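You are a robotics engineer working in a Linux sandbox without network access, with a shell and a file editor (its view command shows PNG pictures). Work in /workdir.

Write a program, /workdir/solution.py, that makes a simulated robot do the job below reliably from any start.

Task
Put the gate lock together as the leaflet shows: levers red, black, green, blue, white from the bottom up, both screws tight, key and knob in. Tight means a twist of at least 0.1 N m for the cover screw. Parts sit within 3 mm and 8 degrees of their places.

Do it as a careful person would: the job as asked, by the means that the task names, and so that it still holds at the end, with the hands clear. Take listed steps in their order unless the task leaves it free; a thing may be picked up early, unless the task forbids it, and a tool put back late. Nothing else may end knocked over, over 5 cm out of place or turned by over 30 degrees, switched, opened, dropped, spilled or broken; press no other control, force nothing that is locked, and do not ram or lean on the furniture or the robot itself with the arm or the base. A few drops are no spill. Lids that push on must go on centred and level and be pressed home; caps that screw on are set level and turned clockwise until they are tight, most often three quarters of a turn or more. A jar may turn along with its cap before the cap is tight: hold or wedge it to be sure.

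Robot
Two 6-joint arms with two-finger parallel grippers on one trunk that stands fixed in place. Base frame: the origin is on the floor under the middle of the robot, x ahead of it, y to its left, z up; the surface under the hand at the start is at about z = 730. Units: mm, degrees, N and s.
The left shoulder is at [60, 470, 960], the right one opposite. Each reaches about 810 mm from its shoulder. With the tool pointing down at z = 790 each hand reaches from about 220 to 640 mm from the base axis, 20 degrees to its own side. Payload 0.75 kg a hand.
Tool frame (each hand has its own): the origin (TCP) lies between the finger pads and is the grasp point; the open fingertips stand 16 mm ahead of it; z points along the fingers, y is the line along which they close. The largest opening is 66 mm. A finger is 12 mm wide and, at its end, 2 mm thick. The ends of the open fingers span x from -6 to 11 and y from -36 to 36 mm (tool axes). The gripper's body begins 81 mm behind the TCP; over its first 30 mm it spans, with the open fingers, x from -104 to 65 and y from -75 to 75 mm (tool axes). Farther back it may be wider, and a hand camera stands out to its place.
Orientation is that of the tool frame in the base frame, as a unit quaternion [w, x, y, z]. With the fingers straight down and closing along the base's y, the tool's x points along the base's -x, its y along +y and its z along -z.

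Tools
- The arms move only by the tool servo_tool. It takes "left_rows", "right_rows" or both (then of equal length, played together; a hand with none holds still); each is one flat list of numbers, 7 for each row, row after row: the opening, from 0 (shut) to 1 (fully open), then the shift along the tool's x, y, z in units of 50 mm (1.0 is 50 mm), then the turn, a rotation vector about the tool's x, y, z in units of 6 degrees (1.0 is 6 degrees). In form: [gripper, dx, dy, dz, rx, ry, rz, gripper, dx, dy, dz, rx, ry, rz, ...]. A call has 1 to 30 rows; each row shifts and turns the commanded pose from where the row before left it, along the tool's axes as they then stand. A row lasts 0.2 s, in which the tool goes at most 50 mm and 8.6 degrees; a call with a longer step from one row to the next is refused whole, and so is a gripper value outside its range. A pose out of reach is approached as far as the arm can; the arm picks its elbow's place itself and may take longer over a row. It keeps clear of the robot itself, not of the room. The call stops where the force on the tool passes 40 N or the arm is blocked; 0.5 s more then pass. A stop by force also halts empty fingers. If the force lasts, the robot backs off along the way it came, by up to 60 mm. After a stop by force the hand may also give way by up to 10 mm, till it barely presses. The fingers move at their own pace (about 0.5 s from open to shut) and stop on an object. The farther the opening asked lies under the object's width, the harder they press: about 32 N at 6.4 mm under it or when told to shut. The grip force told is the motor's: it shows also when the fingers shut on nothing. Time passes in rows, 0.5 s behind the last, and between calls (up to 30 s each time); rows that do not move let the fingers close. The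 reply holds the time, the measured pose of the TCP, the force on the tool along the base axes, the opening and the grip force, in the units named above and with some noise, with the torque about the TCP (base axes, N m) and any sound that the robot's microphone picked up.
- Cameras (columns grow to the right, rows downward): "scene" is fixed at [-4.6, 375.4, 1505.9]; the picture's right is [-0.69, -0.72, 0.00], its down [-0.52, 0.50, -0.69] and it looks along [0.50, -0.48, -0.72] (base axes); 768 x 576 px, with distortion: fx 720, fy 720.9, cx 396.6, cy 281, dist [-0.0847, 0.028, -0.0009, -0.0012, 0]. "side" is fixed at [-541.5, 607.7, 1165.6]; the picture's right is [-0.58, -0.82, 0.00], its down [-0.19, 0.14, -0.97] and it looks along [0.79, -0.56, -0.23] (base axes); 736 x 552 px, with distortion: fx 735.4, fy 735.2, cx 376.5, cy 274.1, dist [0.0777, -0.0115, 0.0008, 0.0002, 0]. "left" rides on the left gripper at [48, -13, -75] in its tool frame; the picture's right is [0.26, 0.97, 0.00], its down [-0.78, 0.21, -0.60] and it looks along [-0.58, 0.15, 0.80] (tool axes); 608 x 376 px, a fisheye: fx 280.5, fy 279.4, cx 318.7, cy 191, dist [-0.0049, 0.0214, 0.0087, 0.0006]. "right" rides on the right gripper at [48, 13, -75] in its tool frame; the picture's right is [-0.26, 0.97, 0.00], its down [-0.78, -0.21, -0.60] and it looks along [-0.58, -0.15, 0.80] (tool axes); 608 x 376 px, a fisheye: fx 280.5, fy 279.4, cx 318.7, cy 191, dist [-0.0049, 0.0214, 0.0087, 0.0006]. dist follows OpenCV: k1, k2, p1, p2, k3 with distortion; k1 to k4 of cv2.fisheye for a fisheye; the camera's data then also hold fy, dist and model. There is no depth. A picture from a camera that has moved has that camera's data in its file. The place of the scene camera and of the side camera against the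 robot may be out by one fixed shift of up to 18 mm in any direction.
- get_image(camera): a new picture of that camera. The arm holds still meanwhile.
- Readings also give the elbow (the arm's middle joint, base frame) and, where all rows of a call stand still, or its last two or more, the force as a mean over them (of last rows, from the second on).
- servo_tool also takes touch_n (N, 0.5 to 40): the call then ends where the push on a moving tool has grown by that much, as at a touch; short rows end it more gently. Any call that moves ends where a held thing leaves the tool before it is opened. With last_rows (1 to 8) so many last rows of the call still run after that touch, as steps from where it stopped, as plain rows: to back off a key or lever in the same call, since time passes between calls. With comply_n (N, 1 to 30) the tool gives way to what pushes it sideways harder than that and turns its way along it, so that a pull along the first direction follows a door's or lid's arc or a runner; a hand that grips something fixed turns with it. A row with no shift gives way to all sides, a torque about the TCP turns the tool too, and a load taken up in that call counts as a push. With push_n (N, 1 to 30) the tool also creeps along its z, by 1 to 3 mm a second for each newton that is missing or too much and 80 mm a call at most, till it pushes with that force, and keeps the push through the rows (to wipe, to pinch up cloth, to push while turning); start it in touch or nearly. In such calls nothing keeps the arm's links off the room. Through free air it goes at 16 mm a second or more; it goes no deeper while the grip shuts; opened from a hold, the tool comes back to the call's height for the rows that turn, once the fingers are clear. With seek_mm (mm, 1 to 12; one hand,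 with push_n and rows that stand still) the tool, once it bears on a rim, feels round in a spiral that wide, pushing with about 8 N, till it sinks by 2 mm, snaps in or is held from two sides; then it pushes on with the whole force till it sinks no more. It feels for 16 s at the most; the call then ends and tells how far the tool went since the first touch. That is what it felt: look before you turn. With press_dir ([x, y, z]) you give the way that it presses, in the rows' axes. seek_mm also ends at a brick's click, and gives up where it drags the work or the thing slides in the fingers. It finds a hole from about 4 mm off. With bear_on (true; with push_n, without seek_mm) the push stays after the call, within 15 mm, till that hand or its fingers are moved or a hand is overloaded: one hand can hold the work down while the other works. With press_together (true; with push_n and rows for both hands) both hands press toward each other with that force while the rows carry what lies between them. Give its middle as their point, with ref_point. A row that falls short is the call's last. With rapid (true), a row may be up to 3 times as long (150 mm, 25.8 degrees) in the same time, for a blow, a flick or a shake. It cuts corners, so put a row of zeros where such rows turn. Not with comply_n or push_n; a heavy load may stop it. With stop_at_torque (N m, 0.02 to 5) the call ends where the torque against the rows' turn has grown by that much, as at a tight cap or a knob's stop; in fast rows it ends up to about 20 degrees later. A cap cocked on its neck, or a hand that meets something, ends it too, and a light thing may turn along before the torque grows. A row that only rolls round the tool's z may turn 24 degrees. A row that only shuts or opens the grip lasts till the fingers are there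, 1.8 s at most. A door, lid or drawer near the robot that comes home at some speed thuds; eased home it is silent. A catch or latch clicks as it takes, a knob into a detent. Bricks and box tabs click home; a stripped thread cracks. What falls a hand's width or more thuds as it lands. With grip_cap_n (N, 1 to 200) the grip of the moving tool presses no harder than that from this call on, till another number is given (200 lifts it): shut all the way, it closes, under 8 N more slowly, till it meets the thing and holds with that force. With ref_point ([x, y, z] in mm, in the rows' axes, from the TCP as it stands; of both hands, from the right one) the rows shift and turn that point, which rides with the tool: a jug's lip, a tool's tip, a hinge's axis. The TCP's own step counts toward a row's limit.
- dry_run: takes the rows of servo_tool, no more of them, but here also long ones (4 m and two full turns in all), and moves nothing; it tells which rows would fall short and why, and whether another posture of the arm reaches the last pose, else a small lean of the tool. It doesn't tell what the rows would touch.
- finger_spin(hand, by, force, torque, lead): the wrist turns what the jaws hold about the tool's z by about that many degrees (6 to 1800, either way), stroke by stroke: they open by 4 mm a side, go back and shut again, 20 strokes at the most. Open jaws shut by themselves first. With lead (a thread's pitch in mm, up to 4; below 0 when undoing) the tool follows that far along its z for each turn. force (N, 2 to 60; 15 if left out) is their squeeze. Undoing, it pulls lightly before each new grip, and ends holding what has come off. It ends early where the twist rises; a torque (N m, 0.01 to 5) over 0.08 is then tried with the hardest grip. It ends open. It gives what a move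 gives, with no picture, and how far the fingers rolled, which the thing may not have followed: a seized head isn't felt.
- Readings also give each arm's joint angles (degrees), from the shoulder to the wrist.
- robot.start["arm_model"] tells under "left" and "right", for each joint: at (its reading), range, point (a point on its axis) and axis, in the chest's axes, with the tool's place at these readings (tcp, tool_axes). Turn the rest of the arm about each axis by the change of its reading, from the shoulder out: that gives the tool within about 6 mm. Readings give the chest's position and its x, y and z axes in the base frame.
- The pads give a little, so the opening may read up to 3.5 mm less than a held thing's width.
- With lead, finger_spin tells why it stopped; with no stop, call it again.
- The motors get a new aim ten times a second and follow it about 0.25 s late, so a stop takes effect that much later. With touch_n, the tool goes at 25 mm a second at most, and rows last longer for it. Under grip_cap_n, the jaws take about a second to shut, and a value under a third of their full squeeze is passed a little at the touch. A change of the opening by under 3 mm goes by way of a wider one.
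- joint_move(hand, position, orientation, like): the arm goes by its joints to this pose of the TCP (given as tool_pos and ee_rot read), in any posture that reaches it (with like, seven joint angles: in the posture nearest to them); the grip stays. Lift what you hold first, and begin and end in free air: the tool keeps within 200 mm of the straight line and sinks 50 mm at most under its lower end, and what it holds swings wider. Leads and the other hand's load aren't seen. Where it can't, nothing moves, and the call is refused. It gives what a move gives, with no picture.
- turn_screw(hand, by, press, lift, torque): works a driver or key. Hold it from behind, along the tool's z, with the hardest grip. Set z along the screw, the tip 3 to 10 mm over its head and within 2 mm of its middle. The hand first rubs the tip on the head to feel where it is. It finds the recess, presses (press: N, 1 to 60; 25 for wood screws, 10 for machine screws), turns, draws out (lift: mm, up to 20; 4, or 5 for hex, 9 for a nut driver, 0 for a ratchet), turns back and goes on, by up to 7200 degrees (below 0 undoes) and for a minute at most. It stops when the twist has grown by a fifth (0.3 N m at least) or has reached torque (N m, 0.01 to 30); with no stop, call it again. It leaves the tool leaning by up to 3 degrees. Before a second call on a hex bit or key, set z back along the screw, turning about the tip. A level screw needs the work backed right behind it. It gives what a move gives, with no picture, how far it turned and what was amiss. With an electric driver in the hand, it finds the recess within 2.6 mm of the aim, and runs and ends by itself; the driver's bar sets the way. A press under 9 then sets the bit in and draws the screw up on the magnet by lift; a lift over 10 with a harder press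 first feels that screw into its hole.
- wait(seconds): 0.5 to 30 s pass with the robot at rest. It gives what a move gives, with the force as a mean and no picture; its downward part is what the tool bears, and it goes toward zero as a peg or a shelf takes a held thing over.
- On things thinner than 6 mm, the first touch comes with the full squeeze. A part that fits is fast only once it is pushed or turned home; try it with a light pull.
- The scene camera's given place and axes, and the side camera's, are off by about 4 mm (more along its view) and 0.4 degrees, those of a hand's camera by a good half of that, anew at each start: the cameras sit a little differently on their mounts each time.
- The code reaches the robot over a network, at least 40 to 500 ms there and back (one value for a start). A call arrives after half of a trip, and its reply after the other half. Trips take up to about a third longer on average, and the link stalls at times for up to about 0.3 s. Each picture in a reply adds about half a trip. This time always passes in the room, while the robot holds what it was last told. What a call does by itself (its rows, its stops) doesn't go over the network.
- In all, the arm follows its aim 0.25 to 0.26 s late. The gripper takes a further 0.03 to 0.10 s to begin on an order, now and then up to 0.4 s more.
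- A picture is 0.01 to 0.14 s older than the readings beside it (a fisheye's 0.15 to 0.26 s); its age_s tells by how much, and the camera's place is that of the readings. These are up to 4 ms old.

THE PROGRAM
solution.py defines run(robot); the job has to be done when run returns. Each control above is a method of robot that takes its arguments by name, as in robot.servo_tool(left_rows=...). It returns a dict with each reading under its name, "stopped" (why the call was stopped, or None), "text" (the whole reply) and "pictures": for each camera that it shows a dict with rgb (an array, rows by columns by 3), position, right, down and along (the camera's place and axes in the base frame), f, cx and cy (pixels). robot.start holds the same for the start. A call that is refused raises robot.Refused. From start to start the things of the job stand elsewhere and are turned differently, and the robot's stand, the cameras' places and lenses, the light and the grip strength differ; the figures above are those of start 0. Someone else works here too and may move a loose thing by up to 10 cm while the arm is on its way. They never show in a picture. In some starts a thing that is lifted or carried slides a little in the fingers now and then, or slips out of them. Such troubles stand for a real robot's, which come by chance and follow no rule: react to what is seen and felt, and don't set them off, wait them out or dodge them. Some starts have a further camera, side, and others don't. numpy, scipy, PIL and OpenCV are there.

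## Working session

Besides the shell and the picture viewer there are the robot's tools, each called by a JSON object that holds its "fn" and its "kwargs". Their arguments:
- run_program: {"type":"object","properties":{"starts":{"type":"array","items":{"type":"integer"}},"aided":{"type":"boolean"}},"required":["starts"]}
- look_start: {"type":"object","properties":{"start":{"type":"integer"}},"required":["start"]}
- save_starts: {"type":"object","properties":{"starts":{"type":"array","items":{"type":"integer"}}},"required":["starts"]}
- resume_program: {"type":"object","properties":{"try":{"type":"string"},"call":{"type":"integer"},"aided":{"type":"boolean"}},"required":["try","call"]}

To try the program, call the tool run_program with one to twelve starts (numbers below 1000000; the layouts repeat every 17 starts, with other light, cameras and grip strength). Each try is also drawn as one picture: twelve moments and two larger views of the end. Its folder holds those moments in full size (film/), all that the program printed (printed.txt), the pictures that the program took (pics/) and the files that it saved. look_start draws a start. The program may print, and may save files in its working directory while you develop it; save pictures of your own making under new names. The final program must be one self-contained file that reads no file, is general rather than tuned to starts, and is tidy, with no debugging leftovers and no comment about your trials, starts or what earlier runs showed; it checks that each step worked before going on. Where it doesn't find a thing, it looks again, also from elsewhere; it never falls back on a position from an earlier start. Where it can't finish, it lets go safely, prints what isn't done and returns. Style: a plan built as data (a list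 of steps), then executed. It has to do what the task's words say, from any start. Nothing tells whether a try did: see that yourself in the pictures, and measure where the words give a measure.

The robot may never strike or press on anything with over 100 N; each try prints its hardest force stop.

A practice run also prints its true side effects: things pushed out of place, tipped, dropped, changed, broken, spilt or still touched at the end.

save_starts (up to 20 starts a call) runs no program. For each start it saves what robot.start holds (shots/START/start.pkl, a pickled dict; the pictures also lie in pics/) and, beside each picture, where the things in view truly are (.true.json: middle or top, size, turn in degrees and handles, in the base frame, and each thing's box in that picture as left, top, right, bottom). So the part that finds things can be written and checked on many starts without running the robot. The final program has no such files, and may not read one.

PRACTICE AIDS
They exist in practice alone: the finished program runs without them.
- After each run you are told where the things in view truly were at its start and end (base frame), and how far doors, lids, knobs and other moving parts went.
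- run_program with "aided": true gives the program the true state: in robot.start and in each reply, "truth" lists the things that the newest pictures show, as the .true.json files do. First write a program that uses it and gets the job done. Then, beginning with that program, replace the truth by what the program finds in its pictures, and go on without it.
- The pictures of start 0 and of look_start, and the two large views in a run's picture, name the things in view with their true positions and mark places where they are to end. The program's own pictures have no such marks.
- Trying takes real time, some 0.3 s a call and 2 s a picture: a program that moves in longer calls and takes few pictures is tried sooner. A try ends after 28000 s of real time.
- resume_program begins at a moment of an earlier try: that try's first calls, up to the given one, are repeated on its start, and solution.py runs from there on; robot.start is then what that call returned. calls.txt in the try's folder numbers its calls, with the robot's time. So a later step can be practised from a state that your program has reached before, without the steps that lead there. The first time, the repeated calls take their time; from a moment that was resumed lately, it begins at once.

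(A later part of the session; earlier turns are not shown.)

```bash
cd /workdir; ls; ls src dev; wc -l src/*; ls runs
```

```text
build.py
dev
m1.png
m2.png
pics
runs
shots
solution.py
src
start0
dev:
__pycache__
bundle.py
c1.py
c2.py
c3.py
cal.pkl
cam.py
caseD.pkl
caseT.pkl
data.py
ex.py
f1.py
f2.py
harness.py
k1.py
k2.py
k3.py
k4.py
kin.py
l1.py
l2.py
l3.py
l4.py
lock.py
models0.py
mont.py
openmask.pkl
p1.py
pf.py
rackT.pkl
rect.py
s1.py
shape.py
showidx.py
showlog.py
sim.py
sim2.py
t1.py
t2.py
t3.py
t4.py
t5.py
t6.py
t7.py
t8.py
util.py
v2.py
vf.py
x1.py
x2.py
x3.py
x4.py
x5.py

src:
10_geometry.py
20_shapes.py
25_models.py
30_vision.py
50_arm.py
55_calibration.py
60_parts.py
70_scene.py
75_routes.py
80_skills.py
90_plan.py
  139 src/10_geometry.py
  128 src/20_shapes.py
   94 src/25_models.py
  196 src/30_vision.py
  213 src/50_arm.py
   74 src/55_calibration.py
   76 src/60_parts.py
   58 src/70_scene.py
  110 src/75_routes.py
  151 src/80_skills.py
   45 src/90_plan.py
 1284 total
002_start0
003_start0
004_start2
005_start2
005_start4
006_start2
007_start2
008_start2
009_start2
010_start2
011_start0
012_start1
013_start2
013_start3
013_start4
013_start5
013_start6
013_start7
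013_start8
013_start9
014_start10
014_start11
014_start12
014_start13
014_start14
014_start15
014_start16
015_start1
016_start1
017_start1
018_start1
019_start1
020_start1
021_start1
022_start1
023_start1
024_start1
025_start1
```

```bash
cd /workdir; cat src/10_geometry.py src/20_shapes.py src/25_models.py
```

```text
"""Put the gate lock together with two arms, guided by the hand cameras.

Every thing is a small solid model that is found by its colours and then fitted to the edges in a
picture. The same fits calibrate the arms. Poses are 4x4 matrices, in mm and degrees.
"""
import functools
import itertools
import math
from dataclasses import dataclass, field

import cv2
import numpy as np
from scipy.spatial.transform import Rotation

TABLE = 730.0


# ---------------------------------------------------------------- geometry

def frame(rotation=None, position=(0, 0, 0)):
    pose = np.eye(4)
    pose[:3, 3] = position
    if rotation is not None:
        pose[:3, :3] = rotation
    return pose


def shift(x=0, y=0, z=0):
    return frame(None, (x, y, z))


def turn(axis, degrees):
    i, j = {"x": (1, 2), "y": (2, 0), "z": (0, 1)}[axis]
    c, s = math.cos(math.radians(degrees)), math.sin(math.radians(degrees))
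    pose = np.eye(4)
    pose[i, i], pose[i, j], pose[j, i], pose[j, j] = c, -s, s, c
    return pose


def inv(pose):
    return frame(pose[:3, :3].T, -pose[:3, :3].T @ pose[:3, 3])


def apply(pose, points):
    return np.asarray(points, float) @ pose[:3, :3].T + pose[:3, 3]


def twist(x):
    """The pose for a shift and a rotation vector."""
    return frame(cv2.Rodrigues(np.radians(x[3:]))[0], x[:3])


def untwist(pose):
    return np.r_[pose[:3, 3], np.degrees(Rotation.from_matrix(pose[:3, :3]).as_rotvec())]


def adjoint(pose):
    """Carries small twists from the pose's own axes into those that it is given in."""
    rotation = pose[:3, :3]
    matrix = np.zeros((6, 6))
    matrix[:3, :3] = matrix[3:, 3:] = rotation
    matrix[:3, 3:] = np.radians(np.cross(pose[:3, 3], rotation.T).T)
    return matrix


def unit(vectors):
    return vectors / (np.linalg.norm(vectors, axis=-1, keepdims=True) + 1e-12)


def angle(a, b):
    return math.degrees(math.acos(np.clip(a @ b, -1, 1)))


def heading(pose):
    return math.degrees(math.atan2(pose[1, 0], pose[0, 0]))


def level(pose, height):
    return shift(*pose[:2, 3], height) @ turn("z", heading(pose))


def raised(pose, by):
    return shift(z=by) @ pose


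def rescale(value, low, high):
    """0 at low, 1 at high, clipped."""
    return np.clip((value - low) / (high - low), 0, 1)


UP = np.array([0.0, 0.0, 1.0])
DOWN = turn("y", 180)


# ---------------------------------------------------------------- kinematics

SHOULDERS = {"left": (60, 470, 960), "right": (60, -470, 960)}
UPPER_ARM, FOREARM, HAND, ELBOW_OFFSET = 305.9, 300.0, 199.8, 11.3
JOINT_LOW = np.array([-170, -100, 28, -115, 12, -168])
JOINT_HIGH = np.array([170, 67, 140, 115, 121, 168])
JOINT_AXES = (2, 1, 1, 2, 1, 2)
JOINT_SIGNS = {"left": (-1, 1, 1, -1, 1, -1), "right": (1, 1, 1, 1, 1, 1)}


def joint_frames(hand, q):
    """The frames of the six joints, then that of the tool."""
    links = (turn("z", q[0]), turn("y", q[1] + ELBOW_OFFSET),
             shift(z=UPPER_ARM) @ turn("y", q[2] - ELBOW_OFFSET), turn("z", q[3]),
             shift(z=FOREARM) @ turn("y", q[4]), turn("z", q[5]), shift(z=HAND))
    return list(itertools.accumulate(links, np.matmul, initial=shift(*SHOULDERS[hand])))[1:]


def forward(hand, q):
    return joint_frames(hand, q)[-1]


def wrist_reach(hand, pose):
    """The wrist's place as seen from the shoulder."""
    return pose[:3, 3] - HAND * pose[:3, 2] - SHOULDERS[hand]


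def inverse(hand, pose):
    """Joint angles, elbow up; the arm is stretched toward a pose that lies too far."""
    wrist = wrist_reach(hand, pose)
    d = np.clip(np.linalg.norm(wrist), 50, UPPER_ARM + FOREARM - 0.01)
    base = math.degrees(math.atan2(wrist[1], wrist[0]))
    lean = angle(unit(wrist), UP)
    upper = lean - math.degrees(math.acos((UPPER_ARM**2 + d * d - FOREARM**2) / (2 * UPPER_ARM * d)))
    lower = lean + math.degrees(math.acos((FOREARM**2 + d * d - UPPER_ARM**2) / (2 * FOREARM * d)))
    m = (turn("z", base) @ turn("y", lower))[:3, :3].T @ pose[:3, :3]
    return np.array([base, upper - ELBOW_OFFSET, lower - upper + ELBOW_OFFSET,
                     math.degrees(math.atan2(m[1, 2], m[0, 2])), angle(m[:, 2], UP),
                     math.degrees(math.atan2(m[2, 1], -m[2, 0]))])


def joint_margin(hand, pose):
    """How many degrees the nearest joint limit is off; below zero where the pose is out of reach."""
    q = inverse(hand, pose)
    return min(np.min(q - JOINT_LOW), np.min(JOINT_HIGH - q))


# ---------------------------------------------------------------- solid models

def circle(x, y, radius, sides):
    a = np.arange(sides) * 2 * np.pi / sides
    radius *= 1 + (np.pi / sides) ** 2 / 3
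    return np.c_[x + radius * np.cos(a), y + radius * np.sin(a)]


def prism(outline, z0, z1):
    return np.array([np.c_[outline, np.full(len(outline), z)] for z in (z0, z1)], float)


def box(x0, x1, y0, y1, z0, z1):
    return prism([(x0, y0), (x1, y0), (x1, y1), (x0, y1)], z0, z1)


def lathe(profile, x=0, y=0, sides=16):
    return np.array([np.c_[circle(x, y, r, sides), np.full(sides, z)] for r, z in profile])


def rod(x, y, radius, z0, z1, sides=16):
    return lathe([(radius, z0), (radius, z1)], x, y, sides)


def area_normal(ring):
    return np.cross(ring - ring[0], np.roll(ring, -1, 0) - ring[0]).sum(0)


class Shape:
    """Pieces, each a stack of rings and a kind: a material, "hole", "pit" or a flat "mark"."""

    def __init__(self, pieces, step=2.0):
        self.pieces = pieces
        lines, faces = [], []
        for rings, kind in pieces:
            if area_normal(rings[0]) @ (rings[-1] - rings[0]).mean(0) < 0:
                rings = rings[:, ::-1]
            lines += self._lines(rings, kind)
            faces += self._faces(rings, kind)
        self.triangles, self.normals, self.signs, self.kinds = map(np.array, zip(*faces))
        start, end, first, second, marked = map(np.array, zip(*lines))
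        lengths = np.linalg.norm(end - start, axis=1)
        counts = np.maximum(1, np.round(lengths / step)).astype(int)
        line = np.repeat(np.arange(len(counts)), counts)
        along = np.concatenate([(np.arange(n) + 0.5) / n for n in counts])
        self.points = start[line] + (end - start)[line] * along[:, None]
        self.tangents = unit(end - start)[line]
        self.lengths = (lengths / counts)[line]
        self.sides = first[line], second[line]
        self.sharp = (((first * second).sum(1) < 0.8) | marked)[line]
        solids = [rings for rings, kind in pieces if kind not in ("hole", "pit", "mark")]
        self.corners = np.concatenate([rings.reshape(-1, 3) for rings in solids])
        self.middle = (self.corners.min(0) + self.corners.max(0)) / 2
        self.radius = np.linalg.norm(self.corners - self.middle, axis=1).max()
        self.blocks = np.array([self._block(rings) for rings in solids])

    @staticmethod
    def _normals(rings, kind):
        """Outward normals of the bottom cap, the side faces and the top cap."""
        following = np.roll(rings, -1, 1)
        sides = unit(np.cross(following[1:] - rings[:-1], rings[1:] - following[:-1]))
        top, bottom = unit(area_normal(rings[-1])), -unit(area_normal(rings[0]))
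        return top if kind == "pit" else bottom, -sides if kind in ("hole", "pit") else sides, top

    def _lines(self, rings, kind):
        bottom, sides, top = self._normals(rings, kind)
        levels, n = rings.shape[:2]
        if kind == "mark":
            return [(rings[-1, j - 1], rings[-1, j], top, top, True) for j in range(n)]
        normals = np.concatenate([np.tile(bottom, (1, n, 1)), sides, np.tile(top, (1, n, 1))])
        return ([(rings[i, j], rings[i, (j + 1) % n], normals[i, j], normals[i + 1, j], False)
                 for i in range(levels) for j in range(n)]
                + [(rings[i, j], rings[i + 1, j], sides[i, j - 1], sides[i, j], False)
                   for i in range(levels - 1) for j in range(n)])

    def _faces(self, rings, kind):
        """Triangles with a sign: the caps of holes and pits cancel the faces that they lie in."""
        if kind == "mark":
            return []
        bottom, sides, top = self._normals(rings, kind)
        levels, n = rings.shape[:2]
        faces = []
        for i, j in itertools.product(range(levels - 1), range(n)):
            a, b, c, d = rings[i, j], rings[i, (j + 1) % n], rings[i + 1, (j + 1) % n], rings[i + 1, j]
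            faces += [((a, b, c), sides[i, j], 1, kind), ((a, c, d), sides[i, j], 1, kind)]
        for ring, normal, cut in ((rings[0], bottom, kind == "hole"), (rings[-1], top, kind in ("hole", "pit"))):
            areas = np.cross(ring[1:-1] - ring[0], ring[2:] - ring[0]) @ top
            faces += [((ring[0], ring[j], ring[j + 1]), normal, np.sign(area) * (-1 if cut else 1), kind)
                      for j, area in enumerate(areas, 1) if abs(area) > 1e-6]
        return faces

    @staticmethod
    def _block(rings):
        """A box around a piece (middle, half size, radius of its upright edges) for clearances."""
        low, high = rings.min((0, 1)), rings.max((0, 1))
        half = (high - low) / 2
        return np.r_[(low + high) / 2, half, half[0] if abs(half[0] - half[1]) < 0.01 < rings.shape[1] - 8 else 0]

    def hits(self, eye, points):
        """Which faces, of those that are turned to the eye, lie between it and each point."""
        facing = np.flatnonzero(((eye - self.triangles[:, 0]) * self.normals).sum(1) > 0)
        corners = self.triangles[facing] - eye
        planes = np.cross(corners, np.roll(corners, -1, 1))
        volume = (planes[:, 0] * corners[:, 2]).sum(1)
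        planes = (planes * np.sign(volume)[:, None, None]).astype(np.float32)
        rays = (points - eye - 0.7 * unit(points - eye) + (3e-4, 6e-4, 1e-4)).astype(np.float32)
        a, b, c = (rays @ planes[:, k].T for k in range(3))
        return facing, (a > 0) & (b > 0) & (c > 0) & (a + b + c > np.abs(volume).astype(np.float32))

    def hides(self, eye, points):
        facing, crossed = self.hits(eye, points)
        return crossed @ self.signs[facing].astype(np.float32) > 0.5

    def seen_edges(self, eye):
        view = unit(eye - self.points)
        a, b = ((view * normals).sum(1) for normals in self.sides)
        index = np.flatnonzero(np.where(self.sharp, (a > 0.03) | (b > 0.03), a * b < 0))
        return index[~self.hides(eye, self.points[index] + 0.15 * (self.sides[0] + self.sides[1])[index])]

    def distance(self, points):
        """Rough distance of each point from the solid, below zero inside."""
        rounding = self.blocks[:, 6]
        d = np.abs(points[:, None] - self.blocks[:, :3]) - self.blocks[:, 3:6]
        dx, dy, dz = d[..., 0] + rounding, d[..., 1] + rounding, d[..., 2]
        flat = np.hypot(np.maximum(dx, 0), np.maximum(dy, 0)) + np.minimum(np.maximum(dx, dy), 0) - rounding
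        return (np.hypot(np.maximum(flat, 0), np.maximum(dz, 0)) + np.minimum(np.maximum(flat, dz), 0)).min(1)


# The origin of each model lies in its bottom face. The case's x points to the end with the gaps.

CASE = Shape([
    (box(-85, 85, -60, -56, 0, 29), "dark"), (box(-85, 85, 56, 60, 0, 29), "dark"),
    (box(-85, -81, -56, 56, 0, 29), "dark"), (box(-81, 85, -56, 56, 0, 4), "dark"),
    (box(81, 85, -56, -16, 4, 29), "dark"), (box(81, 85, 12, 35, 4, 29), "dark"),
    (box(81, 85, 54.6, 56, 4, 29), "dark"),
    (rod(-68, 43, 7.6, 4, 29), "dark"), (rod(-68, 43, 2.6, 12, 29, 12), "pit"),
    (rod(66, -43, 7.6, 4, 29), "dark"), (rod(66, -43, 2.6, 12, 29, 12), "pit"),
    (lathe([(3.9, 4), (3.9, 35), (2.7, 37)], -40, -2), "dark"), (rod(2, -36, 1.9, 4, 27, 12), "dark"),
    (lathe([(3, 4), (3, 34.5), (1.8, 36.5)], 66, 23, 12), "dark"),
    (rod(-18, 32, 13.6, 4, 8.2, 24), "dark"), (rod(-18, 32, 10.4, 4, 8.2, 24), "pit"),
    (box(-48, -44.7, 24.4, 55.5, 4, 14), "dark"), (box(10.5, 30, 41.7, 44.8, 4, 14), "dark")], 2.5)

BOLT = Shape([
    (box(22, 78, -12.7, 12.7, 0, 24.5), "steel"), (box(-78, 22, -11.8, 11.8, 0, 3.5), "steel"),
    (box(-75, -47.4, -5, 5, 0, 3.5), "hole"), (box(-20.8, -15.2, -2.8, 2.8, 3.5, 23.5), "steel")])

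LATCH = Shape([
    (prism([(30, 0), (72, 0), (72, 4), (57.6, 23.5), (30, 23.5)], -8.75, 8.75)[..., [0, 2, 1]], "steel"),
    (box(-72, 30, 2, 9.4, 0, 11), "steel"), (box(-72, -64.5, -21.4, 2, 0, 17), "steel")])

RING = Shape([(rod(0, 0, 9.2, 0, 9, 20), "brass"), (rod(0, 0, 2.75, 0, 9, 12), "hole")], 1.0)

FOLLOWER = Shape([
    (rod(0, 0, 10.2, 0, 24.5, 24), "brass"), (box(-4.3, 4.3, -4.3, 4.3, 0, 24.5), "hole"),
    (box(-16.2, -8.4, -10.5, 10.5, 6.2, 16.3), "brass")], 1.2)

KEYHOLE = np.r_[np.roll(circle(2, -36.3, 6.1, 12), 2, 0)[:-1], [(-1.1, -54.5), (5.1, -54.5)]]
COVER = Shape([
    (box(-85, 85, -60, 60, 0, 2.6), "dark"), (lathe([(16, 2.6), (16, 9.3), (13.1, 12.7)], -18, 32, 24), "brass"),
    (rod(-18, 32, 6.05, 0, 12.7), "hole"), (prism(KEYHOLE, 0, 2.6), "hole"),
    (rod(-68, 43, 3.4, 0, 2.6, 12), "hole"), (rod(66, -43, 3.4, 0, 2.6, 12), "hole"),
    (rod(-40, -2, 4.55, 0, 2.6, 12), "hole"), (rod(66, 23, 3.7, 0, 2.6, 12), "hole")])

SCREW = Shape([(rod(0, 0, 2.8, 0, 20, 12), "steel"), (lathe([(5.5, 20), (5.5, 22.5), (4.6, 24)]), "steel")], 0.8)

KEY = Shape([
    (rod(0, 68, 17.8, -3, 3, 24)[..., [2, 0, 1]], "steel"), (rod(0, 68, 14, -3, 3, 24)[..., [2, 0, 1]], "hole"),
    (rod(0, 0, 4.5, 0, 51), "steel")], 1.5)

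KNOB = Shape([
    (box(-4, 4, -4, 4, 0, 32), "steel"), (rod(0, 0, 10.5, 32, 44), "brass"),
    (lathe([(23 * math.cos(a), 58 + 17 * math.sin(a)) for a in np.radians(range(-60, 81, 20))], sides=24), "brass")],
    1.5)

KEY_BLOCK = Shape([(box(-50, 150, -27, 27, -6, 24), "wood")], 4)
RAILS = Shape([(box(2, 15, -130, 130, -14, 0), "wood"), (box(37, 50, -130, 130, -14, 0), "wood")], 4)

LEVER_THICKNESS = 3.6


def lever(belly, gate):
    """The origin lies in the pivot hole; the belly and the gate in the window differ by colour."""
    low, high = gate - 3.6, gate + 3.6
    body = [(-11, -15), (22.3, -15), (34.1, -15 - belly), (50.1, -15 - belly), (61.5, -15), (66, -15), (66, 15),
            (-11, 15)]
    window = [(30.1, -11.6), (38, -11.6), (38, low), (48.1, low), (48.1, -11.6), (56, -11.6), (56, 5.7),
              (48.1, 5.7), (48.1, high), (38, high), (38, 5.7), (30.1, 5.7)]
    top = LEVER_THICKNESS
    return Shape([(prism(body, 0, top), "brass"), (rod(0, 0, 4.6, 0, top), "hole"), (prism(window, 0, top), "hole"),
                  (box(8.1, 25.9, -15, 15, top, top + 0.05), "mark")], 1.5)


def finger_pieces(side, grow=0.0):
    """One finger, its tip on the tool's middle plane: a wedge, a knuckle and a base."""
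    g = grow
    wedge = np.array([[(22.8 + g, 7.3 - g, -57), (23.3 + g, 32.8 + g, -57), (-21.6 - g, 32.8 + g, -57),
                       (-27.6 - g, 7.3 - g, -57)],
                      [(8.8 + g, -g, 16 + g), (8.8 + g, 1.5 + g, 16 + g), (-1.2 - g, 1.5 + g, 16 + g),
                       (-1.2 - g, -g, 16 + g)]])
    knuckle = rod(18.8, -49.9, 8.8 + g, 7.3 - g, 25.7 + g, 20)[..., [0, 2, 1]]
    window = np.array([[(2.5, 1.75 + y, -1.6), (11, 6.1 + y, -45), (-13.3, 6.1 + y, -45)] for y in (0.01, -0.01)])
    pieces = [(wedge, "dark"), (knuckle, "dark"), (box(-22, 23, 7, 34, -90, -57), "dark"), (window, "mark")]
    return [(rings * (1, side, 1), kind) for rings, kind in pieces]


FINGERS = {side: Shape(finger_pieces(side), 1.5) for side in (-1, 1)}
FINGER_SHADOWS = {side: Shape(finger_pieces(side, 1.0)[:3], 50) for side in (-1, 1)}


def finger_shadows(tool, width):
    return [(FINGER_SHADOWS[side], tool @ shift(y=side * width / 2)) for side in (-1, 1)]


def finger_pair(width):
    """The edges of both fingers that stand out well in the hand's own picture."""
    shape = Shape([(rings + (0, side * width / 2, 0), kind) for side in (-1, 1) for rings, kind in finger_pieces(side)],
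                  1.5)
    x, z = shape.points[:, 0], shape.points[:, 2]
    shape.lengths = shape.lengths * ((z > -36) | ((z > -50) & (x < -15)) | ((z > -57) & (x > 24)))
    return shape
```

```bash
cd /workdir; cat src/30_vision.py src/50_arm.py
```

```text
# ---------------------------------------------------------------- pictures and edge fitting

def sample(image, pixels):
    pixels = pixels.astype(np.float32)
    return cv2.remap(image, pixels[..., 0], pixels[..., 1], cv2.INTER_LINEAR, borderMode=cv2.BORDER_REPLICATE)


class Picture:
    """A fisheye picture from a hand, with the arm's state when it was taken."""

    def __init__(self, arm, data):
        self.arm, self.q, self.width = arm, arm.q.copy(), arm.width
        self.rgb = data["rgb"]
        self.focal, self.centre = np.array([data["f"], data["fy"]]), np.array([data["cx"], data["cy"]])
        self.distortion = data["dist"]
        self.image = cv2.GaussianBlur(np.sqrt(self.rgb.astype(np.float32) + 6) * 16, (0, 0), 0.6)
        self.responses = None
        self.update()

    def update(self):
        """Take over the arm's newest calibration."""
        self.tool = self.arm.true_pose(self.q)
        self.pose = self.tool @ self.arm.mount
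        self.eye = self.pose[:3, 3]

    def project(self, points):
        local = (points - self.eye) @ self.pose[:3, :3]
        radius = np.hypot(local[..., 0], local[..., 1]) + 1e-9
        theta = np.arctan2(radius, local[..., 2])
        t, (k1, k2, k3, k4) = theta * theta, self.distortion
        scale = theta * (1 + t * (k1 + t * (k2 + t * (k3 + t * k4)))) / radius
        return local[..., :2] * scale[..., None] * self.focal + self.centre

    def rays(self, pixels):
        flat = (pixels - self.centre) / self.focal
        radius = np.linalg.norm(flat, axis=-1) + 1e-9
        grid = np.linspace(0, 1.4, 60)
        theta = np.interp(radius, grid * np.polyval([*self.distortion[::-1], 1], grid * grid), grid)
        local = np.concatenate([flat * (np.sin(theta) / radius)[..., None], np.cos(theta)[..., None]], -1)
        return local @ self.pose[:3, :3].T

    def inside(self, pixels):
        height, width = self.rgb.shape[:2]
        u, v = pixels[..., 0], pixels[..., 1]
        return (u > 3) & (u < width - 4) & (v > 3) & (v < height - 4) & (np.hypot(u - width / 2, v - height / 2) < 295)

    def fingers(self):
        return finger_shadows(self.tool, self.width)

    def hidden(self, points, solids):
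        """Which points lie behind one of the (shape, pose) pairs."""
        covered = np.zeros(len(points), bool)
        for shape, pose in solids:
            eye, local = apply(inv(pose), self.eye), apply(inv(pose), points)
            rays, middle = unit(local - eye), shape.middle - eye
            near = ~covered & (np.linalg.norm(np.cross(rays, middle), axis=1) < shape.radius)
            if near.any():
                covered[near] = shape.hides(eye, local[near])
        return covered

    def outline(self, shape, pose, solids):
        """The visible edge points of a shape: in space, in the picture, their normals and their weights."""
        index = shape.seen_edges(apply(inv(pose), self.eye))
        index = index[(shape.lengths[index] > 0) & self.inside(self.project(apply(pose, shape.points[index])))]
        index = index[~self.hidden(apply(pose, shape.points[index]), solids)]
        points = apply(pose, shape.points[index])
        pixels = self.project(points)
        along = (self.project(points + 0.1 * shape.tangents[index] @ pose[:3, :3].T) - pixels) * 10
        weights = np.minimum(np.linalg.norm(along, axis=1) * shape.lengths[index], 4)
        return points, pixels, unit(along)[:, ::-1] * (1, -1), weights

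    def gradients(self, points, pivot):
        """How the points move in the picture with a twist about the pivot: n x 2 x 6."""
        pixels = self.project(points)
        moves = np.stack([(self.project(points + 0.01 * axis) - pixels) * 100 for axis in pivot[:3, :3].T], -1)
        return np.concatenate([moves, np.radians(np.cross(apply(inv(pivot), points)[:, None], moves))], -1)

    def nearest_edges(self, pixels, normals, reach):
        """For each point, how far along its normal the likeliest edge lies, and how clear it is."""
        steps = np.arange(-reach - 1.5, reach + 1.51, 0.5)
        lines = pixels[:, None] + normals[:, None] * steps[:, None]
        along = normals[:, None, ::-1] * (1, -1)
        profile = sum(sample(self.image, lines + k * along) for k in (-1, 0, 1)) / 3
        slope = np.linalg.norm(profile[:, 2:] - profile[:, :-2], axis=2) / math.sqrt(3)
        before, here, after, steps = slope[:, :-2], slope[:, 1:-1], slope[:, 2:], steps[2:-2]
        peak = (here >= after) & (here > before) & (here > 1.25)
        best = (peak * (here / (here + 5)) ** 2 * np.exp(-0.5 * (steps / (0.6 * reach)) ** 2)).argmax(1)
        at = np.arange(len(pixels)), best
        a, b, c = before[at], here[at], after[at]
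        return steps[best] + 0.5 * np.clip(0.5 * (a - c) / (a - 2 * b + c - 1e-6), -1, 1), peak[at] * b * b / (b * b + 6)

    def edge_response(self, level):
        """Edge strength in twelve directions, spread widely (level 0) to not at all (level 2)."""
        if self.responses is None:
            gx, gy = (cv2.Sobel(self.image, cv2.CV_32F, *d, scale=1 / 8) for d in ((1, 0), (0, 1)))
            mean = np.full((1, 3), 1 / 3)
            cos, sin = cv2.transform(gx * gx - gy * gy, mean), cv2.transform(2 * gx * gy, mean)
            size = cv2.magnitude(cos, sin) + 1e-6
            maps = [np.maximum(cos * math.cos(a) + sin * math.sin(a), 0) ** 2 / (size * (size + 9))
                    for a in np.arange(12) * np.pi / 6]
            self.responses = [np.stack([cv2.GaussianBlur(cv2.dilate(m, np.ones((r + 1, r + 1))), (0, 0), 0.5 + r / 2)
                                        for m in maps]) for r in (4, 2, 0)]
        return self.responses[level]


@dataclass
class Fit:
    pose: np.ndarray
    score: float = 0.0              # share of the model's visible edges that the pictures bear out
    support: float = 0.0            # their length in pixels
    information: np.ndarray = None  # about the pivot


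@dataclass
class Guess:
    """A shape at a pose that may be off by sigma (mm, degrees) in the pivot's axes."""
    shape: Shape
    pose: np.ndarray
    pivot: np.ndarray
    sigma: tuple
    solids: list = field(default_factory=list)
    behind_fingers: bool = True

    def moved(self, x):
        return self.pivot @ twist(x) @ inv(self.pivot) @ self.pose

    def outline(self, picture, x):
        solids = self.solids + (picture.fingers() if self.behind_fingers else [])
        return picture.outline(self.shape, self.moved(x), solids)

    def refine(self, pictures, x=np.zeros(6), reaches=(4, 3, 2, 2)):
        """Pull the model's edges onto the nearest ones in the pictures."""
        prior = np.diag(1 / np.array(self.sigma, float) ** 2)
        for reach in reaches:
            rows = []
            for picture in pictures:
                points, pixels, normals, lengths = self.outline(picture, x)
                if len(points) >= 8:
                    pivot = frame(self.pivot[:3, :3], apply(self.pivot, x[:3]))
                    slopes = np.einsum("nk,nkj->nj", normals, picture.gradients(points, pivot))
                    rows.append((slopes, lengths, *picture.nearest_edges(pixels, normals, reach)))
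            if not rows:
                return Fit(self.pose)
            slopes, lengths, offsets, clarity = map(np.concatenate, zip(*rows))
            step = np.zeros(6)
            for width in (0.7, 0.45, 0.3):
                misfit = (offsets - slopes @ step) / (width * reach)
                weights = clarity * lengths * (2 / reach / (1 + misfit**2)) ** 2
                information = slopes.T @ (slopes * weights[:, None])
                step = np.linalg.solve(information + prior, slopes.T @ (weights * offsets) - prior @ x)
            x = np.r_[x[:3] + step[:3], untwist(twist(step) @ twist(x))[3:]]
        support = clarity * lengths @ np.exp(-0.5 * ((offsets - slopes @ step) / 0.6) ** 2)
        return Fit(self.moved(x), support / lengths.sum(), support, information)

    def search(self, pictures, tries=2000, keep=3):
        """Try many poses around the guess against the edge maps, and refine the best few."""
        random, sigma = np.random.default_rng(0), np.array(self.sigma, float)
        views, metric = [], np.zeros((6, 6))
        for picture in pictures:
            points, pixels, normals, lengths = self.outline(picture, np.zeros(6))
            if len(points) >= 8:
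                some = random.permutation(len(points))[:max(60, 160 // len(pictures))]
                moves, normals = picture.gradients(points[some], self.pivot), normals[some]
                direction = np.round(np.arctan2(normals[:, 1], normals[:, 0]) * 12 / np.pi).astype(int) % 12
                views.append((picture, pixels[some] + 0.5, moves, direction, lengths[some] * len(points) / len(some)))
                slopes = np.einsum("nk,nkj->nj", normals, moves)
                metric += slopes.T @ slopes / len(some)
        if not views:
            return Fit(self.pose)
        metric /= len(views)

        def rate(xs, level):
            total = 0
            for picture, pixels, moves, direction, lengths in views:
                response = picture.edge_response(level)
                u, v = (np.clip(pixels[:, k] + xs @ moves[:, k].T, 0, response.shape[2 - k] - 1).astype(int)
                        for k in (0, 1))
                total = total + response[direction, v, u] @ lengths
            return total / sum(view[4].sum() for view in views) - 0.004 * ((xs / sigma) ** 2).sum(1)

        xs = random.normal(size=(tries, 6)) * sigma
        xs[0] = 0
        xs = xs[np.argsort(-rate(xs, 0))[:40]]
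        for level, spread in ((0, 3), (0, 2), (1, 1.5), (1, 1), (2, 0.6)):
            scatter = np.linalg.cholesky(np.linalg.inv(metric * 3 / spread**2 + np.diag(2 / sigma**2)))
            near = xs[:, None] + random.normal(size=(len(xs), 40, 6)) @ scatter.T
            near[:, 0] = xs
            rates = rate(near.reshape(-1, 6), level).reshape(len(xs), -1)
            xs = near[np.arange(len(xs)), rates.argmax(1)][np.argsort(-rates.max(1))]
        distinct = []
        for x in xs:
            if all((x - other) @ metric @ (x - other) > 2 for other in distinct):
                distinct.append(x)
        return max((self.refine(pictures, x) for x in distinct[:keep]), key=lambda fit: fit.score)


# ---------------------------------------------------------------- the arms

OPENING = 66.0
LIFTING_LIMIT = 1.58        # under a greater load the shoulder can hold and lower, but not lift
STILL = np.array([0.04, 0.03, 0.06, 0.06, 0.03, 0.1])      # smaller turns of the joints aren't attempted
# Unknown errors of an arm: joint zeros, give under load, the hand's seat and the shoulder's place.
ERROR_SIGMA = np.r_[1.5, 1.5, 1.5, 3, 3, 3, 0.01, 0.6, 0.6, 1, 1, 0.01, 0.4, 0.4, 0.4, 0.2, 0.2, 0.2, 2, 2, 3]


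NO_PAYLOAD = 0.0, (0, 0, 0)


def joint_twists(hand, q, payload=NO_PAYLOAD):
    """The twist that a degree of each joint gives (6 x 6, base axes), and the load that each bears.

    The payload is a mass in kg and its place in the tool's axes.
    """
    frames = joint_frames(hand, q)
    axes = np.array([f[:3, k] for f, k in zip(frames, JOINT_AXES)])
    places = np.array([f[:3, 3] for f in frames[:6]])
    masses = ((1, 0.35, places[2]), (3, 0.35, places[4]), (5, 0.8, apply(frames[6], (0, 0, -120))),
              (5, payload[0], apply(frames[6], payload[1])))
    levers = sum(mass * (np.arange(6) <= last)[:, None] * (place - places) for last, mass, place in masses)
    load = (levers[:, 0] * axes[:, 1] - levers[:, 1] * axes[:, 0]) / 600
    return np.r_[np.radians(np.cross(places, axes)).T, axes.T], load


class Lag:
    """A Kalman filter for how far the soft joints trail their aim.

    Its state: each joint's friction and sag, and the twist by which the robot's own aim lies off ours.
    """
    FRICTION = np.array([0.17, 0.21, 0.16, 0.1, 0.19, 0.09])
    LOADED_FRICTION = np.array([0.0, 0.57, 0.48, 0.4, 0.45, 0.0])
    SAG = np.array([0.0, 1.2, 0.75, 1.0, 1.0, 0.0])
    JITTER = np.repeat([0.5, 0.1], 3)

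    def __init__(self, hand):
        self.hand, self.payload = hand, NO_PAYLOAD
        self.state = np.r_[np.ones(6), -self.SAG, np.zeros(6)]
        self.covariance = np.diag(np.repeat([0.15, 0.15, 0], 6) ** 2)

    def terms(self, q, direction):
        twists, load = joint_twists(self.hand, q, self.payload)
        friction = direction * (self.FRICTION + self.LOADED_FRICTION * np.abs(load))
        steady = np.linalg.solve(twists.T @ twists + 1e-3 * np.eye(6), twists.T)
        return np.c_[np.diag(friction), np.diag(load), steady]

    def predict(self, q, direction):
        return self.terms(q, direction) @ self.state

    def lose_aim(self, q):
        """The robot's aim is only known to within the joints' friction."""
        spread = joint_twists(self.hand, q)[0] * (0.15, 0.4, 0.3, 0.1, 0.15, 0.1)
        self.state[12:], self.covariance[12:], self.covariance[:, 12:] = 0, 0, 0
        self.covariance[12:, 12:] = spread @ spread.T

    def wander(self, pose, sigma):
        spread = adjoint(pose) * sigma
        self.covariance[12:, 12:] += spread @ spread.T

    def learn(self, q, direction, lag):
        """From the joints that were meant to move."""
        terms, lag = self.terms(q, direction)[direction != 0], lag[direction != 0]
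        jitter = terms[:, 12:] @ adjoint(forward(self.hand, q)) * self.JITTER
        spread = self.covariance @ terms.T
        gain = spread @ np.linalg.inv(terms @ spread + jitter @ jitter.T + 0.03**2 * np.eye(len(terms)))
        self.state += gain @ np.clip(lag - terms @ self.state, -2, 2)
        self.covariance -= gain @ spread.T


class Arm:
    """One arm. Joint angles are as the readings tell them; poses are true ones, after calibration."""

    def __init__(self, robot, hand):
        self.robot, self.hand = robot, hand
        self.errors = np.zeros(len(ERROR_SIGMA))
        self.read(robot.start)
        self.given_mount = inv(forward(hand, self.q)) @ self.camera_pose(robot.start["pictures"][hand])
        self.mount = self.given_mount
        self.opening, self.held = OPENING, None
        self.lag = Lag(hand)
        self.guess_aim()

    @staticmethod
    def camera_pose(data):
        axes = Rotation.from_matrix(np.array([data["right"], data["down"], data["along"]]).T)
        return frame(axes.as_matrix(), data["position"])

    def read(self, reply):
        """The joint readings are coarse; the tool's position refines them."""
        q = np.delete(reply[self.hand + "_joint angles"], 2) * JOINT_SIGNS[self.hand]
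        pose = forward(self.hand, q)
        slopes = (adjoint(shift(*-pose[:3, 3])) @ joint_twists(self.hand, q)[0])[:3]
        misfit = np.array(reply[self.hand + "_tool_pos"]) - pose[:3, 3]
        self.q = q + slopes.T @ np.linalg.solve(slopes @ slopes.T + 2 * np.eye(3), misfit)
        self.width = reply[self.hand + "_width"]
        self.force = np.array(reply[self.hand + "_force"])
        self.reply = reply

    def look(self):
        data = self.robot.get_image(camera=self.hand)["pictures"][self.hand]
        self.q = inverse(self.hand, self.camera_pose(data) @ inv(self.given_mount))
        return Picture(self, data)

    def true_pose(self, q):
        e = self.errors
        bent = q + e[:6] + e[6:12] * joint_twists(self.hand, q)[1]
        return shift(*e[18:]) @ forward(self.hand, bent) @ twist(e[12:18])

    def error_twists(self, q):
        """The twist of the tool that each of the errors gives, in base axes."""
        twists, load = joint_twists(self.hand, q)
        return np.c_[twists, twists * load, adjoint(self.true_pose(q)), np.eye(6)[:, :3]]

    @property
    def pose(self):
        return self.true_pose(self.q)

    def joints(self, pose):
        e = self.errors
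        bent = inverse(self.hand, shift(*-e[18:]) @ pose @ inv(twist(e[12:18])))
        return bent - e[:6] - e[6:12] * joint_twists(self.hand, bent - e[:6])[1]

    def load(self, pose, payload):
        return joint_twists(self.hand, self.joints(pose), payload)[1][1]

    def offset_to(self, pose):
        return pose[:3, 3] - self.pose[:3, 3]

    def aim_for(self, q):
        return q + self.lag.predict(q, self.direction)

    def guess_aim(self):
        """At the start and after a stop the arm has sunk from its aim until friction holds it."""
        self.direction = np.array([0, 0.9, 0.6, 0, 0, 0])
        self.lag.lose_aim(self.q)
        self.aim = self.aim_for(self.q)

    def row_count(self, start, goal, pace=49):
        step = untwist(inv(forward(self.hand, start)) @ forward(self.hand, goal))
        return step, max(1, math.ceil(max(np.linalg.norm(step[:3]) / pace, np.linalg.norm(step[3:]) / 8.5)))

    def rows_to(self, aim):
        step, count = self.row_count(self.aim, aim)
        if count > 1:
            return [row for part in np.linspace(self.aim, aim, count + 1)[1:] for row in self.rows_to(part)]
        self.aim = aim
        self.lag.wander(forward(self.hand, aim), np.repeat([math.hypot(0.27, np.linalg.norm(step[:3]) / 90), 0.04], 3))
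        return [[self.opening / OPENING, *step[:3] / 50, *step[3:] / 6]]

    def send(self, aims, rest=0, **options):
        """Play joint aims as rows of the tool. Returns why the robot stopped, or None."""
        rows = [row for aim in aims for row in self.rows_to(aim)] + [[self.opening / OPENING] + [0] * 6] * rest
        for k in range(0, len(rows), 30):
            flat = [float(value) for row in rows[k:k + 30] for value in row]
            self.read(self.robot.servo_tool(**{self.hand + "_rows": flat}, **options))
            if self.reply["stopped"]:
                self.guess_aim()
                return self.reply["stopped"]
        return "the arm didn't follow" if np.abs(self.aim - self.q).max() > 12 else None

    def follow(self, path, pace=45, rest=0, free=True):
        """Go through joint angles at pace mm a row, taking up each joint's friction where it turns back.

        A move through free air also teaches how the joints lag.
        """
        q, aims, run = self.q, [], np.zeros(6)
        for goal in path:
            change = goal - q
            self.direction = np.sign(change) * (np.abs(change) > STILL)
            run = np.where(run * change > 0, run, 0) + change
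            count = self.row_count(q, goal, pace)[1]
            aims += list(np.linspace(self.aim_for(q), self.aim_for(goal), count + 1)[1:])
            q = goal
        stopped = self.send(aims, rest)
        if free and not stopped:
            stuck = (run + self.q - q) * self.direction < 0.03
            self.lag.learn(self.q, self.direction, self.aim - self.q + 0.08 * stuck * self.direction)
        return stopped

    def line(self, *poses, **options):
        """Move along straight lines through the poses."""
        path, here = [], self.pose
        for pose in poses:
            step = untwist(inv(here) @ pose)
            count = max(1, math.ceil(np.linalg.norm(step[:3]) / 44))
            path += [self.joints(here @ twist(step * k / count)) for k in range(1, count + 1)]
            here = pose
        return self.follow(path, **options)

    def press(self, force, depth, **options):
        """Creep straight down by at least about this depth, unless a push of this force stops it."""
        start, lower = forward(self.hand, self.q), self.joints(raised(self.pose, -10))
        down = unit(forward(self.hand, lower)[:3, 3] - start[:3, 3])
        stopped = self.send([], int(np.clip(depth / 2.2 + 1.5, 1, 30)), push_n=force,
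                            press_dir=(down @ start[:3, :3]).tolist(), **options)
        if not stopped:
            moved = forward(self.hand, self.q)[:3, 3] - start[:3, 3]
            sideways = 2 if "seek_mm" in options else 0.3
            self.aim = inverse(self.hand, shift(*moved) @ forward(self.hand, self.aim))
            self.lag.wander(shift(*start[:3, 3]), (sideways, sideways, 3, 0.05, 0.05, 0.05))
        return stopped

    def hold(self, thing):
        self.held = thing
        self.lag.payload = NO_PAYLOAD if thing is None else thing.payload(thing.local)

    def grip(self, opening):
        self.opening = float(np.clip(opening, 0, OPENING))
        return self.send([], rest=1)
```

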